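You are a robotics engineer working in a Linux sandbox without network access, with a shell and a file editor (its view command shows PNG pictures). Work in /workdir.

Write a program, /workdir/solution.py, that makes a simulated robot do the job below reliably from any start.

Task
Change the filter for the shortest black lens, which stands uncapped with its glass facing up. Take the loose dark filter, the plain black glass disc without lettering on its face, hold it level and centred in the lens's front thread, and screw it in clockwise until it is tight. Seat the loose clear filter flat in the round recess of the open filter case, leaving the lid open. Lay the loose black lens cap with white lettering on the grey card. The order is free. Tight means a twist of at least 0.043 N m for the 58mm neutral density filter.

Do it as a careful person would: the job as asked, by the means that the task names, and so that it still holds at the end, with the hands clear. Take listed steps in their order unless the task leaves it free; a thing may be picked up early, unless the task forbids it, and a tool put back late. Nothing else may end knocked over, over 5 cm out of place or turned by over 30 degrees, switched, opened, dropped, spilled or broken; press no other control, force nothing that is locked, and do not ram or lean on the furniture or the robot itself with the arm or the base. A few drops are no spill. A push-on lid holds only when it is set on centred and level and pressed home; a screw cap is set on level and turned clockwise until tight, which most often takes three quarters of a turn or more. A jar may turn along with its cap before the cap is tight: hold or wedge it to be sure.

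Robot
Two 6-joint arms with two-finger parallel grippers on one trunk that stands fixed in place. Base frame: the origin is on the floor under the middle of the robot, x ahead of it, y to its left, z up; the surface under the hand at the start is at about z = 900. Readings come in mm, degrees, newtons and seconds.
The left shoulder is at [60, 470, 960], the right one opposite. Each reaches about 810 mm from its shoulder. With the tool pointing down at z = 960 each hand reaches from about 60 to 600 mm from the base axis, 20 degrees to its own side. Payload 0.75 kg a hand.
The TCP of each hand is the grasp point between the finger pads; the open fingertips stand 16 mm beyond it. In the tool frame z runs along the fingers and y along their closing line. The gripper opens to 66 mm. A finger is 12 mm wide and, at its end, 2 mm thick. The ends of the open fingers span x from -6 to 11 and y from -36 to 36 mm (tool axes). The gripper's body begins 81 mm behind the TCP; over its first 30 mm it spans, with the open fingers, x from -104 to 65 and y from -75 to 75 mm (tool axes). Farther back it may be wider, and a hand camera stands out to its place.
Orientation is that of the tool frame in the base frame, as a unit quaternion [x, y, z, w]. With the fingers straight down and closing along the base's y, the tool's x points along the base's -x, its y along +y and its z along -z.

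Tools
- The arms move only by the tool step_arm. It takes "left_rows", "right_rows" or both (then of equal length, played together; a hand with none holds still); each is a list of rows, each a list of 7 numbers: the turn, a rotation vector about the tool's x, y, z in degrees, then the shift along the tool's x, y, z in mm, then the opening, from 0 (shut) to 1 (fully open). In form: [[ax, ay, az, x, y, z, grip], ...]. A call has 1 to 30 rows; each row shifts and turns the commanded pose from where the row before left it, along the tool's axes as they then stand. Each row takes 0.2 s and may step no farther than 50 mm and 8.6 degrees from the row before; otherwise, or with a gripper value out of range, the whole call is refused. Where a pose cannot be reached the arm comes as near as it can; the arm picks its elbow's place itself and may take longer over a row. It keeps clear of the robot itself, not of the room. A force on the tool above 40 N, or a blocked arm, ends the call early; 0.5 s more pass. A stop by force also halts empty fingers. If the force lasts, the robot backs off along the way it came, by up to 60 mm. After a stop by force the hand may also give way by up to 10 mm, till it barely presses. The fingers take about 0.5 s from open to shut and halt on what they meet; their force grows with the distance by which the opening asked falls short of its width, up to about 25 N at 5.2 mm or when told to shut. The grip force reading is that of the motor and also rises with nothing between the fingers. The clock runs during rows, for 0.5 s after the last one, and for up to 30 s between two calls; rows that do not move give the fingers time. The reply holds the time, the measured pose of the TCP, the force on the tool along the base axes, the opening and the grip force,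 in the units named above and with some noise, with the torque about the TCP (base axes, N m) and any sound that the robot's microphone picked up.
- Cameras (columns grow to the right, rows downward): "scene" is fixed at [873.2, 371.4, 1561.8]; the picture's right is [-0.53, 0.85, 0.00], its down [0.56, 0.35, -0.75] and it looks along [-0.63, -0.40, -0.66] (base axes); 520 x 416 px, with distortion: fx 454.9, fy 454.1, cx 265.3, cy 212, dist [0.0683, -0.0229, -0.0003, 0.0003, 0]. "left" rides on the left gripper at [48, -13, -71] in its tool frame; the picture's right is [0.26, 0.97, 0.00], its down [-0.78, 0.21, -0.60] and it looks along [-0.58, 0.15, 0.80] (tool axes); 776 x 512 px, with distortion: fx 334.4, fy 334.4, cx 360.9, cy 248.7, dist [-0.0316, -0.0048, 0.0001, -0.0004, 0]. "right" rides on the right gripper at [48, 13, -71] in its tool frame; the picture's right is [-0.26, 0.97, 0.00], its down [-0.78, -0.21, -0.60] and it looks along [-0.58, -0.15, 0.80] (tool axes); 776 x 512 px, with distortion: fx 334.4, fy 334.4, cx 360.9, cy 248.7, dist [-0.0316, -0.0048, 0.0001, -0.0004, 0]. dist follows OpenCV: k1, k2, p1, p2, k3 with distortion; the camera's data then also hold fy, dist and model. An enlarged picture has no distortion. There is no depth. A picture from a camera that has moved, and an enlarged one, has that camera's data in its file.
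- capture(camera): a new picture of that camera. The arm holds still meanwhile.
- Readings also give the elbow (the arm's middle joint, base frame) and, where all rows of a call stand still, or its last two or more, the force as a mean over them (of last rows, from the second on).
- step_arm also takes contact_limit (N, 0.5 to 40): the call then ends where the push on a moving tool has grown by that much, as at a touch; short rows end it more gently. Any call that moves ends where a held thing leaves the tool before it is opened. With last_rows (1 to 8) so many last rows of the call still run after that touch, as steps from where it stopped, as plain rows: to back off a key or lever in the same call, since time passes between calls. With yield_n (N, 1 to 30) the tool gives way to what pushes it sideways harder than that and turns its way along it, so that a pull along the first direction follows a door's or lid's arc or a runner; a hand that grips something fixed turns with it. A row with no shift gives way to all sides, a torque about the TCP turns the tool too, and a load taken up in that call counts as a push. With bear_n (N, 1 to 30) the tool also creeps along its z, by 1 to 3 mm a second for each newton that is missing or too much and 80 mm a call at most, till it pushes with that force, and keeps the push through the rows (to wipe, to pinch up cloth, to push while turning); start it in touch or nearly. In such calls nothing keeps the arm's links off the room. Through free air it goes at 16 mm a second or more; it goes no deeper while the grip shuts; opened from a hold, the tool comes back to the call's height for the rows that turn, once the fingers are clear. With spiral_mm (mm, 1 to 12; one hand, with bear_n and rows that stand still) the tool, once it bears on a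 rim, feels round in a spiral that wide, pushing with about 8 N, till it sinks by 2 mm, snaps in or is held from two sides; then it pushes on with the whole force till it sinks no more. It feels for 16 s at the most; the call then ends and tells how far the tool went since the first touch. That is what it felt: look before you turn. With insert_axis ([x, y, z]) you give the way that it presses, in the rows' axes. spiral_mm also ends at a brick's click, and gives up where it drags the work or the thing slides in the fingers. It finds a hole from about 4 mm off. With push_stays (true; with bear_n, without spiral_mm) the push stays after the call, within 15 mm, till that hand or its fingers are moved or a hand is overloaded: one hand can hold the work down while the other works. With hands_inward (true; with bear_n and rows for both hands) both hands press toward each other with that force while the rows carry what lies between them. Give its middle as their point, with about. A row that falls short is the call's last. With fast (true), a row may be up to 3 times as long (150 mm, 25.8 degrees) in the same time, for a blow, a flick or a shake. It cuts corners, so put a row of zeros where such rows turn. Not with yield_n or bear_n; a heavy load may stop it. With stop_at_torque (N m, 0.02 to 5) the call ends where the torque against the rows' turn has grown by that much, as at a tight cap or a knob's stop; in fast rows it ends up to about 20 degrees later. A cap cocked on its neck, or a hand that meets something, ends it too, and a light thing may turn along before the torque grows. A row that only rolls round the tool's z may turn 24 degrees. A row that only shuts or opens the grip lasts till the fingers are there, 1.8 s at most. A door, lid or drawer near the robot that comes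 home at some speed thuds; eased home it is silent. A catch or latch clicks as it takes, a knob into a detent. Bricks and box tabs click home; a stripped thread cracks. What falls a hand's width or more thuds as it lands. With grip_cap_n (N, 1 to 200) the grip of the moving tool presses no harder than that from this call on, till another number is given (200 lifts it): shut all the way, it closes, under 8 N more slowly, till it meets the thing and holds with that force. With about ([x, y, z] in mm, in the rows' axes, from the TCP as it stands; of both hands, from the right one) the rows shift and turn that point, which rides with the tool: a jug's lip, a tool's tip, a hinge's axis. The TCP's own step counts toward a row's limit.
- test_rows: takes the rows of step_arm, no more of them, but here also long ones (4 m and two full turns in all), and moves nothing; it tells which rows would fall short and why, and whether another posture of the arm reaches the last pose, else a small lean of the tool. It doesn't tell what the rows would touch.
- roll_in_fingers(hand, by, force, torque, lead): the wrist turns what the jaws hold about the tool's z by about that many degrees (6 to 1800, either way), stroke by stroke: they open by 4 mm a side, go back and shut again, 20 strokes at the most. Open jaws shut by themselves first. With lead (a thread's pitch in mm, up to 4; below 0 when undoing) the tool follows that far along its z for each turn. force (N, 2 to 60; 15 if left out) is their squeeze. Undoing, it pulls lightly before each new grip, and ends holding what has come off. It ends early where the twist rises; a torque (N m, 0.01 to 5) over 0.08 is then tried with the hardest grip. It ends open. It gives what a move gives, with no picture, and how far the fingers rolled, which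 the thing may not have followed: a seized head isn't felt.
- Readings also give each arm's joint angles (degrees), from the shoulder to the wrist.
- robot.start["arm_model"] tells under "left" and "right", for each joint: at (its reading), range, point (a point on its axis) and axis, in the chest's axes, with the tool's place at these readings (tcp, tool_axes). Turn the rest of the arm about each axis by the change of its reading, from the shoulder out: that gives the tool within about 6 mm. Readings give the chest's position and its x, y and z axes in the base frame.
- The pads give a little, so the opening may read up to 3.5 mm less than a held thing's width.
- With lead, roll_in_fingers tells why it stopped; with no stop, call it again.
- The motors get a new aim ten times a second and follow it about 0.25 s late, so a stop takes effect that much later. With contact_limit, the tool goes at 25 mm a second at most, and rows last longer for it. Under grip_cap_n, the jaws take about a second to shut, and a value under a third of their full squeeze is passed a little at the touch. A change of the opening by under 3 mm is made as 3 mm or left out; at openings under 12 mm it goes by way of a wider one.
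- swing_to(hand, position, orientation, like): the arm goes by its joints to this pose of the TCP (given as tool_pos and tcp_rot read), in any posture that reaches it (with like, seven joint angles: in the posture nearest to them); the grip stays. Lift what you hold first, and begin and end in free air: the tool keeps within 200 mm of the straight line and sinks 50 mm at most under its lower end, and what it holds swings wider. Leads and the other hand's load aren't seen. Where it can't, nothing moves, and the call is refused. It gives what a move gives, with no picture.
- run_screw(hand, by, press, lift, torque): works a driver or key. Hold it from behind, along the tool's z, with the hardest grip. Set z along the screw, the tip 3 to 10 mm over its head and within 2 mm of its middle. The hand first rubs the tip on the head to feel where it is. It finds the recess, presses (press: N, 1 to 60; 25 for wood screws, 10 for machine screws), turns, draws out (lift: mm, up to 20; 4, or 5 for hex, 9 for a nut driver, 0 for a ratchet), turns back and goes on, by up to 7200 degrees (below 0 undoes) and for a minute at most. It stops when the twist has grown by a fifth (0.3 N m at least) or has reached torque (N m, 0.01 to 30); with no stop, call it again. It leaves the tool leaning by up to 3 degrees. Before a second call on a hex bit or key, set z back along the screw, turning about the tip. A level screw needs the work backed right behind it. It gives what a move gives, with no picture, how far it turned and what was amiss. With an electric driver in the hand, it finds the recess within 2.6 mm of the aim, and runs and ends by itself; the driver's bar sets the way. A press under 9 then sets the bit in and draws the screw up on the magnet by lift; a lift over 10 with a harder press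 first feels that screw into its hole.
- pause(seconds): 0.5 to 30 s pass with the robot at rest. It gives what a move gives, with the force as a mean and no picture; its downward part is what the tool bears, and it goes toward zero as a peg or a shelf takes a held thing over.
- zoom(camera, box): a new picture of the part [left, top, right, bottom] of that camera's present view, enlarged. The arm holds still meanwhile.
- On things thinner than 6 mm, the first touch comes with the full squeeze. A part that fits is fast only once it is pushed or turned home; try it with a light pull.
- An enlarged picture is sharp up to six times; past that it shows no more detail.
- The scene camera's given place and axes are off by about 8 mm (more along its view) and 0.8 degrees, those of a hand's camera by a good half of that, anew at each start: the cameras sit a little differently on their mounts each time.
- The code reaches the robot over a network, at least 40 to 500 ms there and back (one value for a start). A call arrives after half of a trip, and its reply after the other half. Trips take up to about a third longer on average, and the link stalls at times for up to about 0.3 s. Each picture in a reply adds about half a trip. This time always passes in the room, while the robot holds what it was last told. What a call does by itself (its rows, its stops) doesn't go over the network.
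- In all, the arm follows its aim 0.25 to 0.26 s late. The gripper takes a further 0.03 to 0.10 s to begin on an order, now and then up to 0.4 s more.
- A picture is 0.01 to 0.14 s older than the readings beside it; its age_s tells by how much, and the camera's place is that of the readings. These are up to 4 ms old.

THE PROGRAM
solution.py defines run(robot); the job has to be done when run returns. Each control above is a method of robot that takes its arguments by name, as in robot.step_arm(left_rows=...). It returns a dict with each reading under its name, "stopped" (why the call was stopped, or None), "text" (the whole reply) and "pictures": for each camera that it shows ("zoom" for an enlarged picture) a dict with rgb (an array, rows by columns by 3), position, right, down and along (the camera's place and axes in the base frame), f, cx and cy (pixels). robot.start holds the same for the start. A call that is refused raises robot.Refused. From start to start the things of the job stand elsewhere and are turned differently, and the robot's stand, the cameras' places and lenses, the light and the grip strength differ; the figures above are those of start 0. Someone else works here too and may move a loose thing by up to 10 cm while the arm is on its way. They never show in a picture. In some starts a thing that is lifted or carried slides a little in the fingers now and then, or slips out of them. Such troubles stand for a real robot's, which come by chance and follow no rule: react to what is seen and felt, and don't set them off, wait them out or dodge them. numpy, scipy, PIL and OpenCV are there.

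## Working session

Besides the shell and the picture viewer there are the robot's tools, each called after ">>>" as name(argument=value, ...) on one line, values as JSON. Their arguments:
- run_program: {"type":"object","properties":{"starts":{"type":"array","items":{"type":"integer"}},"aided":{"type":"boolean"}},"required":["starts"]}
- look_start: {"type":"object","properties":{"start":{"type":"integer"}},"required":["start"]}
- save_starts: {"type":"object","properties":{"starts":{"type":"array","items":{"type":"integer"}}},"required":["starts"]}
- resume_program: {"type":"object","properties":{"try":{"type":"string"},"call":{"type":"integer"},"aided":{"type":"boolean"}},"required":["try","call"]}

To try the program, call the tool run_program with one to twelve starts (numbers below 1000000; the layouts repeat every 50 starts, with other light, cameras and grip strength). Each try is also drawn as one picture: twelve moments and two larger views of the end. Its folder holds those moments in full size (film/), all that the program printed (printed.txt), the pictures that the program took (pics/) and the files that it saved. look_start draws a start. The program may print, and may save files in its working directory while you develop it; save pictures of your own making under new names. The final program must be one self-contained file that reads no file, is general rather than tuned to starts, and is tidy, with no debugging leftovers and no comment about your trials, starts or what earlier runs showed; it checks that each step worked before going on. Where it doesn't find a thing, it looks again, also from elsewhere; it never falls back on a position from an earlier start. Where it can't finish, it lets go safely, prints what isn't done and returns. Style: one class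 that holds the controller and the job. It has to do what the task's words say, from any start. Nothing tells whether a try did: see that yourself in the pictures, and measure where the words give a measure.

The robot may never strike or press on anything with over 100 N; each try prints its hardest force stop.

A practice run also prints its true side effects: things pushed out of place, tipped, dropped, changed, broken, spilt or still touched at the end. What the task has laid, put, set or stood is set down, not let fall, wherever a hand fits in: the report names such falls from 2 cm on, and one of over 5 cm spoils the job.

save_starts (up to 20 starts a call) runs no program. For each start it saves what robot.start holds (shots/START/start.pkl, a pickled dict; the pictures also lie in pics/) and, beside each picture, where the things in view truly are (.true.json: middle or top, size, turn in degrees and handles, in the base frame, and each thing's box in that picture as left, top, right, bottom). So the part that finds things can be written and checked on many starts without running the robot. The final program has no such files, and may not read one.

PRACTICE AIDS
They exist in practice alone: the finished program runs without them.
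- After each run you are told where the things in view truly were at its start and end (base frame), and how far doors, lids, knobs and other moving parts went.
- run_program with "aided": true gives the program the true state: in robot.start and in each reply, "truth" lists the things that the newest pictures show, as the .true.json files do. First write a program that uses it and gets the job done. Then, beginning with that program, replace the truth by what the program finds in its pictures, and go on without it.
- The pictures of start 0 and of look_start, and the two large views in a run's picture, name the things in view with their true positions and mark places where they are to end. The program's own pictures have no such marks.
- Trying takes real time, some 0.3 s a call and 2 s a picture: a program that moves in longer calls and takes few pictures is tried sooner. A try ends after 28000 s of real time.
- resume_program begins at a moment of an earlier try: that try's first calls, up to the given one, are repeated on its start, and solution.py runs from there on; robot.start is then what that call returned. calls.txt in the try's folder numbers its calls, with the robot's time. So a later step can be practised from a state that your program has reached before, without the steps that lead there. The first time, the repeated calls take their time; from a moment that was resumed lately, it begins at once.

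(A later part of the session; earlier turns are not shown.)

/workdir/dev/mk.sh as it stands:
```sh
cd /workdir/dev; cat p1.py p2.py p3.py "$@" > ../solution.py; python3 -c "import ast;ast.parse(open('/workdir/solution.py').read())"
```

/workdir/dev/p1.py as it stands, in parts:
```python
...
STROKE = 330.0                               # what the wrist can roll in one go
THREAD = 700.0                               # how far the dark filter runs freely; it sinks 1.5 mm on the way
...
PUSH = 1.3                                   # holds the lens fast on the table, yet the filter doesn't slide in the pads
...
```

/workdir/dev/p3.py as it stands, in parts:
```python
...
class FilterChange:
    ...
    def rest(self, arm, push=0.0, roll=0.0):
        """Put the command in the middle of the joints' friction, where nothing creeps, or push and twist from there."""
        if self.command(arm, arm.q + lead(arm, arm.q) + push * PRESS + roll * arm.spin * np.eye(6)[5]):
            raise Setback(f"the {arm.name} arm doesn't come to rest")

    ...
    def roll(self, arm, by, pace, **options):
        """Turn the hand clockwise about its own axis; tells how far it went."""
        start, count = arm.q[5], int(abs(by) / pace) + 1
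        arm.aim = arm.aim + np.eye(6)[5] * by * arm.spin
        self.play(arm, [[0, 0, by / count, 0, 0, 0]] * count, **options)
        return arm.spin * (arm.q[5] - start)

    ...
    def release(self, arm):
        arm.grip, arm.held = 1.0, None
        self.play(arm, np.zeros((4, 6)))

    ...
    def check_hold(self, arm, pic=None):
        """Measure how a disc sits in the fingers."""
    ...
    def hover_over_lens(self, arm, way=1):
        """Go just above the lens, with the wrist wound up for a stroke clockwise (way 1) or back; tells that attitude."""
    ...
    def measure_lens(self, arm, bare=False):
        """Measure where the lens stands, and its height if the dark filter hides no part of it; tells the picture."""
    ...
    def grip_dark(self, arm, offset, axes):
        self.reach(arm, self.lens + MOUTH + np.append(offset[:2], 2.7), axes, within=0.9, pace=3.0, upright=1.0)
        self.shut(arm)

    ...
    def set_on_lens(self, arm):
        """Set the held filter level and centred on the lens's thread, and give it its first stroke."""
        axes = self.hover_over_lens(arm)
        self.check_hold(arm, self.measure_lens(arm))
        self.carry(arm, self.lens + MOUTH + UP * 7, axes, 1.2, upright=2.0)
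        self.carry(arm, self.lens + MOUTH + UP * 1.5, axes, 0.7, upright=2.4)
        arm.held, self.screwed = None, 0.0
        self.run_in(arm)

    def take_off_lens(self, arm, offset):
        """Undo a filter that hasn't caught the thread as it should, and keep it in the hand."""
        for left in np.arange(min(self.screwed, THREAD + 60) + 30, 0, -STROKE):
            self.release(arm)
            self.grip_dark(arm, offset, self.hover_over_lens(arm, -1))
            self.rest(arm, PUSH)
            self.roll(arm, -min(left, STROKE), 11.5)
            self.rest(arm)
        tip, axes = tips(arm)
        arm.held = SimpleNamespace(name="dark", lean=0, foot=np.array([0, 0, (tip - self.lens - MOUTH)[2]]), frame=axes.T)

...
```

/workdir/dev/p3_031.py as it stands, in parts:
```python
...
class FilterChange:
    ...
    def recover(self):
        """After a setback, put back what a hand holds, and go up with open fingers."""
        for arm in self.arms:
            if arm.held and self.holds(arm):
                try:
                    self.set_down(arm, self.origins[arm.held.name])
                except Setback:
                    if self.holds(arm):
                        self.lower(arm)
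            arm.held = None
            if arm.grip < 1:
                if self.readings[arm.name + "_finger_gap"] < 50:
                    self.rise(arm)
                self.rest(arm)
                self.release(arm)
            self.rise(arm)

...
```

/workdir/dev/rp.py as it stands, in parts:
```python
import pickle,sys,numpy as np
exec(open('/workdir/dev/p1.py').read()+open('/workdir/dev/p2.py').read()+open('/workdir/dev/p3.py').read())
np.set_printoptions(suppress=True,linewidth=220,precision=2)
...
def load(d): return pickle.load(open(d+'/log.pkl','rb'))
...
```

```bash
cd /workdir; python3 - <<F
import pickle
L=pickle.load(open('/workdir/runs/034_start19/log.pkl','rb'))
for i in (243,244,245,246,251,268,271,291,298,299,304,322,347,511,546,900):
    n,k,o,m=L[i]; t=m['truth']['clear']; print(i,n,t['centre'],t['tilt'],t['foot_top_z'],o.get('left_finger_gap'),o.get('left_grip_force'),o.get('left_tool_pos'))
F
grep -A22 DROP runs/034_start19/trace.txt | grep -A22 "DROP dark" | grep -v " fetch\| grasp\|look" | sed 's/  */ /g; s/\[ /[/g; s/\. \]/]/g' | cut -c1-170
```

```text
243 zoom [446.0, 264.0, 930.0] 6 [923.0, 937.0] None None None
244 step_arm [446.0, 265.0, 1005.0] 6 [998.0, 1013.0] 57.8 19.4 [443.6, 257.3, 1021.2]
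245 swing_to [447.0, 265.0, 1006.0] 6 [999.0, 1014.0] 57.8 18.9 [443.7, 257.0, 1022.5]
246 step_arm [381.0, 74.0, 903.0] 180 [900.0, 907.0] 16.7 0.1 [274.3, 40.8, 1021.4]
251 capture [381.0, 74.0, 903.0] 180 [900.0, 907.0] None None None
268 step_arm [381.0, 74.0, 904.0] 180 [900.0, 907.0] 58.6 18.9 [378.4, 62.8, 917.9]
271 zoom [381.0, 74.0, 931.0] 180 [928.0, 935.0] None None None
291 step_arm [383.0, 73.0, 904.0] 180 [900.0, 907.0] 58.6 19.5 [380.1, 62.1, 917.8]
298 swing_to [488.0, 327.0, 1002.0] 179 [998.0, 1005.0] 56.4 19.8 [491.5, 323.1, 1020.9]
299 step_arm [488.0, 328.0, 909.0] 176 [902.0, 915.0] 10.5 0.1 [492.1, 323.4, 994.4]
304 step_arm [488.0, 328.0, 909.0] 176 [902.0, 915.0] 65.9 0.0 [492.4, 322.7, 1020.7]
322 zoom [488.0, 328.0, 909.0] 176 [902.0, 915.0] None None None
347 zoom [496.0, 328.0, 909.0] 176 [903.0, 914.0] None None None
511 zoom [489.0, 328.0, 909.0] 175 [902.0, 916.0] None None None
546 zoom [491.0, 329.0, 908.0] 177 [903.0, 913.0] None None None
900 swing_to [499.0, 336.0, 908.0] 177 [903.0, 914.0] 65.9 0.0 [504.1, 333.7, 924.4]
951 t1412 DROP dark on lens 20 dark[370, -37]/-137/0/963
951 t1412 screw_in_dark [37] -> !! induced slip 
955 t1417 release right [1] -> tip [382.7 -45. 1004.9] tilt [2.6 3.5] q5 -6 gap 65.6 Fz 4.7 tw -0.006
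964 t1429 locate right dark [9] -> [424.9 -55.4 898.8] 
970 t1443 measure right lens [394. -28.8 900.3] [1] -> fit [393.94 -28.82 900.32] up [-0.01 0.17] sh 0.85 dark[370, -37]/-137/0/963 lens[380, -20]/-90/0/908
970 t1443 bare_spot dark right 16 right 20 right 24 right 0 [0] -> [280. 0. 900.] right 16 
982 t1465 locate right dark [12] -> !! the dark is no longer where it was 
982 t1465 pick right dark 16 [12] -> !! the dark is no longer where it was 
982 t1465 screw_in_dark [18] -> !! the dark is no longer where it was 
988 t1479 measure right lens [393.9 -28.8 900.3] [1] -> fit [393.9 -29.08 900.32] up [-0. 0.] sh 0.84 dark[370, -37]/-137/0/963 lens[380, -20]/-90/0/908
988 t1479 inspect_dark right [1] -> [-11.2 -17.2 -1] 
989 t1481 release right [1] -> tip [395. -29.1 978.9] tilt [1.2 1.5] q5 -165 gap 65.6 Fz 7.9 tw 0.011 lens[380, -20]/-90/0/908 dark[370, -37]/-137/0/963
996 t1503 shut right [1] -> tip [381.8 -47.2 966.3] tilt [-0.1 -0.1] q5 165 gap 59.1 Fz -0.5 tw -0.003
998 t1505 roll right -30 11.5 [1] -> -29.08 tip [381.7 -48.2 964.7] tilt [-0.1 -0.4] q5 136 gap 59.1 Fz 1.9 tw -0.113 lens[371, -17]/-66/0/908 dark[368, -38]/-109/0/963
999 t1506 take_off_lens right [-11.2 -17.2 -1] [11] -> 
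1005 t1523 measure right lens [393.9 -29.1 900.3] [1] -> !! a thing isn't where it was expected dark[379, -19]/177/3/974 lens[371, -16]/-66/0/908
```

```bash
cd /workdir; python3 - <<'E'
p=open('dev/p3.py').read()
def rep(a,b):
    global p
    assert p.count(a)==1,a
    p=p.replace(a,b)
rep('''        for left in np.arange(min(self.screwed, THREAD + 60) + 30, 0, -STROKE):
            self.release(arm)
            self.grip_dark(arm, offset, self.hover_over_lens(arm, -1))
            self.rest(arm, PUSH)
            self.roll(arm, -min(left, STROKE), 11.5)
            self.rest(arm)
''','''        for left in np.arange(1.1 * min(self.screwed, THREAD + 60), 0, -STROKE):
            self.grip_dark(arm, offset, self.hover_over_lens(arm, -1))
            self.rest(arm, PUSH)
            self.roll(arm, -min(left, STROKE), 11.5)
            self.rest(arm)
            self.release(arm)
        self.grip_dark(arm, offset, self.hover_over_lens(arm))
''')
rep('''        axes = self.hover_over_lens(arm)
        self.check_hold(arm, self.measure_lens(arm))
''','''        axes, self.screwed = self.hover_over_lens(arm), 0.0
        self.check_hold(arm, self.measure_lens(arm))
''')
rep("arm.held, self.screwed = None, 0.0","arm.held = None")
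open('dev/p3.py','w').write(p)
E
sh dev/mk.sh spy.py; cp dev/p1.py dev/p1_035.py; cp dev/p3.py dev/p3_035.py
```

```text
(no output)
```

>>> run_program(starts=[10,22,23,24,25,26,27,29], aided=true)

```text
start 10: the program ran to its end; ended at 534 s after 330 calls; force stops 0; side effects: none; picture: runs/035_start10/film.png
truly, at the start (base frame, mm): standard prime lens middle [430.0, -120.0, 936.0], turned -90.0 degrees; 58mm UV filter middle [435.0, 77.0, 903.0], turned 48.0 degrees; 58mm UV filter case top [474.0, 298.0, 903.0], turned -61.0 degrees; standard prime front cap middle [325.0, -225.0, 904.0], turned -91.0 degrees; plastic grey card middle [575.0, 98.0, 901.0], turned 118.0 degrees; standard lens focus ring middle [430.0, -120.0, 949.0], turned to 0.0 degrees (shut 0.0, open 110.0); standard prime rear cap middle [430.0, -120.0, 907.0], turned -90.0 degrees; 58mm UV filter case lid middle [405.0, 260.0, 905.0], turned to 175.0 degrees (shut 0.0, open 175.0); 58mm neutral density filter middle [500.0, -220.0, 903.0], turned -90.0 degrees; 58mm UV filter case middle [474.0, 298.0, 904.0], turned -61.0 degrees
truly, at the end (base frame, mm): standard prime lens middle [427.0, -122.0, 936.0], turned -110.0 degrees; 58mm UV filter middle [474.0, 298.0, 907.0], turned 75.0 degrees; 58mm UV filter case top [474.0, 298.0, 903.0], turned -61.0 degrees; standard prime front cap middle [574.0, 98.0, 906.0], turned -58.0 degrees; plastic grey card middle [575.0, 98.0, 901.0], turned 118.0 degrees; 58mm UV filter case lid middle [405.0, 260.0, 905.0], turned to 175.0 degrees (shut 0.0, open 175.0); 58mm UV filter case middle [474.0, 298.0, 904.0], turned -61.0 degrees; 58mm neutral density filter middle [427.0, -122.0, 965.0], turned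 10.0 degrees; standard lens focus ring middle [427.0, -122.0, 949.0], turned to 0.0 degrees (shut 0.0, open 110.0); standard prime rear cap middle [427.0, -122.0, 907.0], turned -110.0 degrees
truly, parts that move: standard lens focus ring turns from 0 (shut) to 110 (open) degrees: 0 at the start, 0 to 0 on the way, 0 at the end; 58mm UV filter case lid turns from 0 (shut) to 175 (open) degrees: 175 at the start, 175 to 175 on the way, 175 at the end; 58mm polarizing filter case lid turns from 0 (shut) to 175 (open) degrees: -0 at the start, -0 to -0 on the way, -0 at the end; 58mm polarizer ring turns from 0 (shut) to 360 (open) degrees: 0 at the start, 0 to 0 on the way, 0 at the end; 58mm neutral density filter case lid turns from 0 (shut) to 175 (open) degrees: -0 at the start, -0 to -0 on the way, -0 at the end; 77mm polarizing filter case lid turns from 0 (shut) to 175 (open) degrees: -0 at the start, -0 to -0 on the way, -0 at the end; 77mm polarizer ring turns from 0 (shut) to 360 (open) degrees: -0 at the start, -0 to -0 on the way, -0 at the end; 77mm UV filter case lid turns from 0 (shut) to 175 (open) degrees: -0 at the start, -0 to -0 on the way, -0 at the end

start 22: the program ran to its end; ended at 637 s after 383 calls; force stops 0; side effects: none; picture: runs/035_start22/film.png
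truly, at the start (base frame, mm): standard prime lens middle [380.0, -20.0, 936.0], turned -90.0 degrees; 58mm UV filter middle [397.0, 191.0, 903.0], turned -55.0 degrees; 58mm UV filter case top [543.0, 233.0, 903.0], turned -175.0 degrees; standard prime front cap middle [363.0, -140.0, 904.0], turned -152.0 degrees; plastic grey card middle [534.0, 40.0, 901.0], turned -72.0 degrees; standard lens focus ring middle [380.0, -20.0, 949.0], turned to 0.0 degrees (shut 0.0, open 110.0); standard prime rear cap middle [380.0, -20.0, 907.0], turned -90.0 degrees; 58mm neutral density filter middle [450.0, -120.0, 903.0], turned -90.0 degrees; 58mm UV filter case middle [543.0, 233.0, 904.0], turned -175.0 degrees; 58mm UV filter case lid middle [537.0, 311.0, 905.0], turned to 175.0 degrees (shut 0.0, open 175.0); 58mm neutral density filter case lid middle [650.0, -127.0, 922.0], turned to -0.0 degrees (shut 0.0, open 175.0); 58mm neutral density filter case middle [652.0, -127.0, 913.0], turned -71.0 degrees
truly, at the end (base frame, mm): standard prime lens middle [363.0, -43.0, 936.0], turned -117.0 degrees; 58mm UV filter middle [543.0, 233.0, 907.0], turned 55.0 degrees; 58mm UV filter case top [543.0, 233.0, 903.0], turned -175.0 degrees; standard prime front cap middle [532.0, 41.0, 906.0], turned -173.0 degrees; plastic grey card middle [534.0, 40.0, 901.0], turned -72.0 degrees; 58mm UV filter case lid middle [536.0, 312.0, 905.0], turned to 175.0 degrees (shut 0.0, open 175.0); 58mm UV filter case middle [543.0, 233.0, 904.0], turned -175.0 degrees
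truly, parts that move: standard lens focus ring turns from 0 (shut) to 110 (open) degrees: 0 at the start, 0 to 0 on the way, 0 at the end; 58mm UV filter case lid turns from 0 (shut) to 175 (open) degrees: 175 at the start, 175 to 175 on the way, 175 at the end; 58mm neutral density filter case lid turns from 0 (shut) to 175 (open) degrees: -0 at the start, -0 to -0 on the way, -0 at the end; 58mm polarizing filter case lid turns from 0 (shut) to 175 (open) degrees: -0 at the start, -0 to -0 on the way, -0 at the end; 58mm polarizer ring turns from 0 (shut) to 360 (open) degrees: 0 at the start, 0 to 0 on the way, 0 at the end; 82mm UV filter case lid turns from 0 (shut) to 175 (open) degrees: -0 at the start, -0 to -0 on the way, -0 at the end; 77mm polarizing filter case lid turns from 0 (shut) to 175 (open) degrees: -0 at the start, -0 to -0 on the way, -0 at the end; 77mm polarizer ring turns from 0 (shut) to 360 (open) degrees: -0 at the start, -0 to -0 on the way, -0 at the end
Trying to screw in the dark filter: a thing isn't where it was expected

start 23: the program ran to its end; ended at 876 s after 521 calls; force stops 0; side effects: none; picture: runs/035_start23/film.png
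truly, at the start (base frame, mm): standard prime lens middle [380.0, -70.0, 936.0], turned -90.0 degrees; 58mm UV filter middle [384.0, 129.0, 903.0], turned -17.0 degrees; 58mm UV filter case top [368.0, 299.0, 903.0], turned 121.0 degrees; standard prime front cap middle [310.0, -169.0, 904.0], turned 36.0 degrees; plastic grey card middle [532.0, 90.0, 901.0], turned 178.0 degrees; standard lens focus ring middle [380.0, -70.0, 949.0], turned to 0.0 degrees (shut 0.0, open 110.0); standard prime rear cap middle [380.0, -70.0, 907.0], turned -90.0 degrees; 58mm UV filter case middle [368.0, 299.0, 904.0], turned 121.0 degrees; 58mm neutral density filter middle [450.0, -170.0, 903.0], turned -90.0 degrees; 58mm UV filter case lid middle [436.0, 339.0, 905.0], turned to 175.0 degrees (shut 0.0, open 175.0); 58mm neutral density filter case lid middle [650.0, -177.0, 922.0], turned to -0.0 degrees (shut 0.0, open 175.0)
truly, at the end (base frame, mm): standard prime lens middle [378.0, -71.0, 936.0], turned -116.0 degrees; 58mm UV filter middle [369.0, 300.0, 907.0], turned 43.0 degrees; 58mm UV filter case top [369.0, 299.0, 903.0], turned 121.0 degrees; standard prime front cap middle [533.0, 89.0, 906.0], turned -15.0 degrees; plastic grey card middle [533.0, 89.0, 901.0], turned 178.0 degrees; 58mm UV filter case middle [369.0, 299.0, 904.0], turned 121.0 degrees; 58mm UV filter case lid middle [437.0, 339.0, 905.0], turned to 175.0 degrees (shut 0.0, open 175.0); 58mm neutral density filter middle [378.0, -71.0, 965.0], turned -9.0 degrees
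truly, parts that move: standard lens focus ring turns from 0 (shut) to 110 (open) degrees: 0 at the start, 0 to 0 on the way, 0 at the end; 58mm UV filter case lid turns from 0 (shut) to 175 (open) degrees: 175 at the start, 159.8 to 175 on the way, 175 at the end; 58mm neutral density filter case lid turns from 0 (shut) to 175 (open) degrees: -0 at the start, -0 to -0 on the way, -0 at the end; 58mm polarizing filter case lid turns from 0 (shut) to 175 (open) degrees: -0 at the start, -0 to -0 on the way, -0 at the end; 58mm polarizer ring turns from 0 (shut) to 360 (open) degrees: 0 at the start, 0 to 0 on the way, 0 at the end; 77mm polarizing filter case lid turns from 0 (shut) to 175 (open) degrees: -0 at the start, -0 to -0 on the way, -0 at the end; 77mm polarizer ring turns from 0 (shut) to 360 (open) degrees: -0 at the start, -0 to -0 on the way, -0 at the end; standard prime focus switch slides from 0 (shut) to 4 (open) mm: 0 at the start, 0 to 0 on the way, 0 at the end
Trying to seat the clear filter in the case: the hand doesn't come to its place
Trying to screw in the dark filter: the dark has slid to the ends of the fingers
Trying to screw in the dark filter: the dark has slid to the ends of the fingers
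Trying to screw in the dark filter: a thing isn't where it was expected

start 24: the program ran to its end; ended at 664 s after 325 calls; force stops 0; side effects: none; picture: runs/035_start24/film.png
truly, at the start (base frame, mm): standard prime lens middle [380.0, -20.0, 936.0], turned -90.0 degrees; 58mm UV filter middle [372.0, 189.0, 903.0], turned -149.0 degrees; 58mm UV filter case top [433.0, 385.0, 903.0], turned -48.0 degrees; standard prime front cap middle [399.0, -208.0, 904.0], turned 62.0 degrees; plastic grey card middle [563.0, 109.0, 901.0], turned -30.0 degrees; standard lens focus ring middle [380.0, -20.0, 949.0], turned to 0.0 degrees (shut 0.0, open 110.0); standard prime rear cap middle [380.0, -20.0, 907.0], turned -90.0 degrees; 58mm neutral density filter middle [450.0, -120.0, 903.0], turned -90.0 degrees; 58mm UV filter case lid middle [374.0, 333.0, 905.0], turned to 175.0 degrees (shut 0.0, open 175.0); 58mm UV filter case middle [433.0, 385.0, 904.0], turned -48.0 degrees; 58mm neutral density filter case lid middle [650.0, -127.0, 922.0], turned to -0.0 degrees (shut 0.0, open 175.0); 58mm neutral density filter case middle [652.0, -126.0, 913.0], turned -71.0 degrees
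truly, at the end (base frame, mm): standard prime lens middle [359.0, -44.0, 936.0], turned -129.0 degrees; 58mm UV filter middle [434.0, 385.0, 907.0], turned -105.0 degrees; 58mm UV filter case top [433.0, 385.0, 903.0], turned -48.0 degrees; standard prime front cap middle [562.0, 109.0, 906.0], turned 58.0 degrees; plastic grey card middle [563.0, 109.0, 901.0], turned -30.0 degrees; 58mm UV filter case lid middle [374.0, 333.0, 905.0], turned to 175.0 degrees (shut 0.0, open 175.0); 58mm UV filter case middle [433.0, 385.0, 904.0], turned -48.0 degrees
truly, parts that move: standard lens focus ring turns from 0 (shut) to 110 (open) degrees: 0 at the start, 0 to 0 on the way, 0 at the end; 58mm UV filter case lid turns from 0 (shut) to 175 (open) degrees: 175 at the start, 175 to 175 on the way, 175 at the end; 58mm neutral density filter case lid turns from 0 (shut) to 175 (open) degrees: -0 at the start, -0 to -0 on the way, -0 at the end; 58mm polarizing filter case lid turns from 0 (shut) to 175 (open) degrees: -0 at the start, -0 to -0 on the way, -0 at the end; 58mm polarizer ring turns from 0 (shut) to 360 (open) degrees: 0 at the start, 0 to 0 on the way, 0 at the end; 77mm polarizing filter case lid turns from 0 (shut) to 175 (open) degrees: -0 at the start, -0 to -0 on the way, -0 at the end; 77mm polarizer ring turns from 0 (shut) to 360 (open) degrees: -0 at the start, -0 to -0 on the way, -0 at the end; standard prime focus switch slides from 0 (shut) to 4 (open) mm: 0 at the start, 0 to 0 on the way, 0 at the end
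Trying to lay the cap on the card: a thing isn't where it was expected

start 25: the program ran to its end; ended at 435 s after 253 calls; force stops 0; side effects: none; picture: runs/035_start25/film.png
truly, at the start (base frame, mm): standard prime lens middle [380.0, -70.0, 936.0], turned -90.0 degrees; 58mm UV filter middle [407.0, 134.0, 903.0], turned -131.0 degrees; 58mm UV filter case top [477.0, 399.0, 903.0], turned 122.0 degrees; standard prime front cap middle [299.0, -298.0, 904.0], turned -150.0 degrees; plastic grey card middle [541.0, -31.0, 901.0], turned 126.0 degrees; standard lens focus ring middle [380.0, -70.0, 949.0], turned to 0.0 degrees (shut 0.0, open 110.0); standard prime rear cap middle [380.0, -70.0, 907.0], turned -90.0 degrees; 58mm neutral density filter middle [450.0, -170.0, 903.0], turned -90.0 degrees; 58mm UV filter case middle [477.0, 399.0, 904.0], turned 122.0 degrees; 58mm neutral density filter case lid middle [650.0, -177.0, 922.0], turned to -0.0 degrees (shut 0.0, open 175.0); 58mm neutral density filter case middle [652.0, -176.0, 913.0], turned -71.0 degrees
truly, at the end (base frame, mm): standard prime lens middle [379.0, -71.0, 936.0], turned -104.0 degrees; 58mm UV filter middle [477.0, 399.0, 907.0], turned -97.0 degrees; 58mm UV filter case top [477.0, 399.0, 903.0], turned 122.0 degrees; standard prime front cap middle [539.0, -31.0, 906.0], turned -160.0 degrees; plastic grey card middle [542.0, -31.0, 901.0], turned 126.0 degrees; 58mm UV filter case middle [477.0, 399.0, 904.0], turned 122.0 degrees; 58mm UV filter case lid middle [544.0, 441.0, 905.0], turned to 175.0 degrees (shut 0.0, open 175.0)
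truly, parts that move: standard lens focus ring turns from 0 (shut) to 110 (open) degrees: 0 at the start, 0 to 0 on the way, 0 at the end; 58mm neutral density filter case lid turns from 0 (shut) to 175 (open) degrees: -0 at the start, -0 to -0 on the way, -0 at the end; 58mm UV filter case lid turns from 0 (shut) to 175 (open) degrees: 175 at the start, 175 to 175 on the way, 175 at the end; 58mm polarizing filter case lid turns from 0 (shut) to 175 (open) degrees: -0 at the start, -0 to -0 on the way, -0 at the end; 58mm polarizer ring turns from 0 (shut) to 360 (open) degrees: 0 at the start, 0 to 0 on the way, 0 at the end; 82mm UV filter case lid turns from 0 (shut) to 175 (open) degrees: -0 at the start, -0 to -0 on the way, -0 at the end; 77mm polarizing filter case lid turns from 0 (shut) to 175 (open) degrees: -0 at the start, -0 to -0 on the way, -0 at the end; 77mm polarizer ring turns from 0 (shut) to 360 (open) degrees: -0 at the start, -0 to -0 on the way, -0 at the end

start 26: the program ran to its end; ended at 696 s after 354 calls; force stops 0; side effects: none; picture: runs/035_start26/film.png
truly, at the start (base frame, mm): standard prime lens middle [380.0, -20.0, 936.0], turned -90.0 degrees; 58mm UV filter middle [396.0, 170.0, 903.0], turned -162.0 degrees; 58mm UV filter case top [339.0, 349.0, 903.0], turned 112.0 degrees; standard prime front cap middle [411.0, -261.0, 904.0], turned 101.0 degrees; plastic grey card middle [576.0, 178.0, 901.0], turned 10.0 degrees; standard lens focus ring middle [380.0, -20.0, 949.0], turned to 0.0 degrees (shut 0.0, open 110.0); standard prime rear cap middle [380.0, -20.0, 907.0], turned -90.0 degrees; 58mm neutral density filter middle [450.0, -120.0, 903.0], turned -90.0 degrees; 58mm UV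 filter case middle [339.0, 349.0, 904.0], turned 112.0 degrees; 58mm UV filter case lid middle [412.0, 379.0, 905.0], turned to 175.0 degrees (shut 0.0, open 175.0); 58mm neutral density filter case lid middle [650.0, -127.0, 922.0], turned to -0.0 degrees (shut 0.0, open 175.0); 58mm neutral density filter case middle [652.0, -127.0, 913.0], turned -71.0 degrees
truly, at the end (base frame, mm): standard prime lens middle [359.0, -48.0, 936.0], turned -133.0 degrees; 58mm UV filter middle [339.0, 349.0, 907.0], turned -144.0 degrees; 58mm UV filter case top [339.0, 349.0, 903.0], turned 112.0 degrees; standard prime front cap middle [575.0, 178.0, 906.0], turned 94.0 degrees; plastic grey card middle [576.0, 178.0, 901.0], turned 10.0 degrees; 58mm UV filter case middle [339.0, 349.0, 904.0], turned 112.0 degrees; 58mm UV filter case lid middle [412.0, 379.0, 905.0], turned to 175.0 degrees (shut 0.0, open 175.0)
truly, parts that move: standard lens focus ring turns from 0 (shut) to 110 (open) degrees: 0 at the start, 0 to 0 on the way, 0 at the end; 58mm UV filter case lid turns from 0 (shut) to 175 (open) degrees: 175 at the start, 175 to 175 on the way, 175 at the end; 58mm neutral density filter case lid turns from 0 (shut) to 175 (open) degrees: -0 at the start, -0 to -0 on the way, -0 at the end; 58mm polarizing filter case lid turns from 0 (shut) to 175 (open) degrees: -0 at the start, -0 to -0 on the way, -0 at the end; 58mm polarizer ring turns from 0 (shut) to 360 (open) degrees: 0 at the start, 0 to 0 on the way, 0 at the end; 82mm UV filter case lid turns from 0 (shut) to 175 (open) degrees: -0 at the start, -0 to -0 on the way, -0 at the end; 77mm polarizing filter case lid turns from 0 (shut) to 175 (open) degrees: -0 at the start, -0 to -0 on the way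, -0 at the end; 77mm polarizer ring turns from 0 (shut) to 360 (open) degrees: -0 at the start, -0 to -0 on the way, -0 at the end

start 27: the program ran to its end; ended at 448 s after 257 calls; force stops 0; side effects: none; picture: runs/035_start27/film.png
truly, at the start (base frame, mm): standard prime lens middle [380.0, -20.0, 936.0], turned -90.0 degrees; 58mm UV filter middle [395.0, 182.0, 903.0], turned 69.0 degrees; 58mm UV filter case top [452.0, 383.0, 903.0], turned 50.0 degrees; standard prime front cap middle [302.0, -126.0, 904.0], turned -16.0 degrees; plastic grey card middle [616.0, 138.0, 901.0], turned 178.0 degrees; standard lens focus ring middle [380.0, -20.0, 949.0], turned to 0.0 degrees (shut 0.0, open 110.0); standard prime rear cap middle [380.0, -20.0, 907.0], turned -90.0 degrees; 58mm neutral density filter middle [450.0, -120.0, 903.0], turned -90.0 degrees; 58mm UV filter case middle [452.0, 383.0, 904.0], turned 50.0 degrees; 58mm UV filter case lid middle [512.0, 332.0, 905.0], turned to 175.0 degrees (shut 0.0, open 175.0); 58mm neutral density filter case lid middle [650.0, -127.0, 922.0], turned to -0.0 degrees (shut 0.0, open 175.0); 58mm neutral density filter case middle [652.0, -126.0, 913.0], turned -71.0 degrees
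truly, at the end (base frame, mm): standard prime lens middle [362.0, -45.0, 936.0], turned -144.0 degrees; 58mm UV filter middle [453.0, 383.0, 907.0], turned 113.0 degrees; 58mm UV filter case top [452.0, 383.0, 903.0], turned 50.0 degrees; standard prime front cap middle [616.0, 139.0, 906.0], turned -8.0 degrees; plastic grey card middle [616.0, 138.0, 901.0], turned 178.0 degrees; 58mm UV filter case middle [452.0, 383.0, 904.0], turned 50.0 degrees; 58mm UV filter case lid middle [512.0, 332.0, 905.0], turned to 175.0 degrees (shut 0.0, open 175.0)
truly, parts that move: standard lens focus ring turns from 0 (shut) to 110 (open) degrees: 0 at the start, 0 to 0 on the way, 0 at the end; 58mm UV filter case lid turns from 0 (shut) to 175 (open) degrees: 175 at the start, 175 to 175 on the way, 175 at the end; 58mm neutral density filter case lid turns from 0 (shut) to 175 (open) degrees: -0 at the start, -0 to -0 on the way, -0 at the end; 58mm polarizing filter case lid turns from 0 (shut) to 175 (open) degrees: -0 at the start, -0 to -0 on the way, -0 at the end; 58mm polarizer ring turns from 0 (shut) to 360 (open) degrees: 0 at the start, 0 to 0 on the way, 0 at the end; 82mm UV filter case lid turns from 0 (shut) to 175 (open) degrees: -0 at the start, -0 to -0 on the way, -0 at the end; 77mm polarizing filter case lid turns from 0 (shut) to 175 (open) degrees: -0 at the start, -0 to -0 on the way, -0 at the end; 77mm polarizer ring turns from 0 (shut) to 360 (open) degrees: -0 at the start, -0 to -0 on the way, -0 at the end

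start 29: the program ran to its end; ended at 605 s after 329 calls; force stops 0; side effects: none; picture: runs/035_start29/film.png
truly, at the start (base frame, mm): standard prime lens middle [380.0, -120.0, 936.0], turned -90.0 degrees; 58mm UV filter middle [385.0, 56.0, 903.0], turned -125.0 degrees; 58mm UV filter case top [468.0, 271.0, 903.0], turned -31.0 degrees; standard prime front cap middle [423.0, -287.0, 904.0], turned 166.0 degrees; plastic grey card middle [515.0, 77.0, 901.0], turned -51.0 degrees; standard lens focus ring middle [380.0, -120.0, 949.0], turned to 0.0 degrees (shut 0.0, open 110.0); standard prime rear cap middle [380.0, -120.0, 907.0], turned -90.0 degrees; 58mm neutral density filter middle [450.0, -220.0, 903.0], turned -90.0 degrees; 58mm UV filter case lid middle [428.0, 203.0, 905.0], turned to 175.0 degrees (shut 0.0, open 175.0); 58mm UV filter case middle [468.0, 271.0, 904.0], turned -31.0 degrees; 58mm neutral density filter case lid middle [650.0, -227.0, 922.0], turned to -0.0 degrees (shut 0.0, open 175.0); 58mm neutral density filter case middle [652.0, -227.0, 913.0], turned -71.0 degrees
truly, at the end (base frame, mm): standard prime lens middle [379.0, -119.0, 936.0], turned -114.0 degrees; 58mm UV filter middle [468.0, 271.0, 907.0], turned -53.0 degrees; 58mm UV filter case top [468.0, 271.0, 903.0], turned -31.0 degrees; standard prime front cap middle [515.0, 77.0, 906.0], turned -166.0 degrees; plastic grey card middle [515.0, 77.0, 901.0], turned -51.0 degrees; 58mm UV filter case middle [468.0, 271.0, 904.0], turned -31.0 degrees; 58mm UV filter case lid middle [428.0, 203.0, 905.0], turned to 175.0 degrees (shut 0.0, open 175.0); standard prime focus switch middle [368.0, -155.0, 931.0], slid to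 0.0 (shut 0.0, open 4.0); 58mm neutral density filter middle [379.0, -119.0, 965.0], turned -10.0 degrees; standard lens focus ring middle [379.0, -119.0, 949.0], turned to 0.0 degrees (shut 0.0, open 110.0); standard prime rear cap middle [379.0, -119.0, 907.0], turned -114.0 degrees
truly, parts that move: standard lens focus ring turns from 0 (shut) to 110 (open) degrees: 0 at the start, 0 to 0 on the way, 0 at the end; 58mm UV filter case lid turns from 0 (shut) to 175 (open) degrees: 175 at the start, 175 to 175 on the way, 175 at the end; 58mm neutral density filter case lid turns from 0 (shut) to 175 (open) degrees: -0 at the start, -0 to -0 on the way, -0 at the end; 58mm polarizing filter case lid turns from 0 (shut) to 175 (open) degrees: -0 at the start, -0 to -0 on the way, -0 at the end; 58mm polarizer ring turns from 0 (shut) to 360 (open) degrees: 0 at the start, 0 to 0 on the way, 0 at the end; 82mm UV filter case lid turns from 0 (shut) to 175 (open) degrees: -0 at the start, -0 to -0 on the way, -0 at the end; 77mm polarizing filter case lid turns from 0 (shut) to 175 (open) degrees: -0 at the start, -0 to -0 on the way, -0 at the end; 77mm polarizer ring turns from 0 (shut) to 360 (open) degrees: -0 at the start, -0 to -0 on the way, -0 at the end
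```

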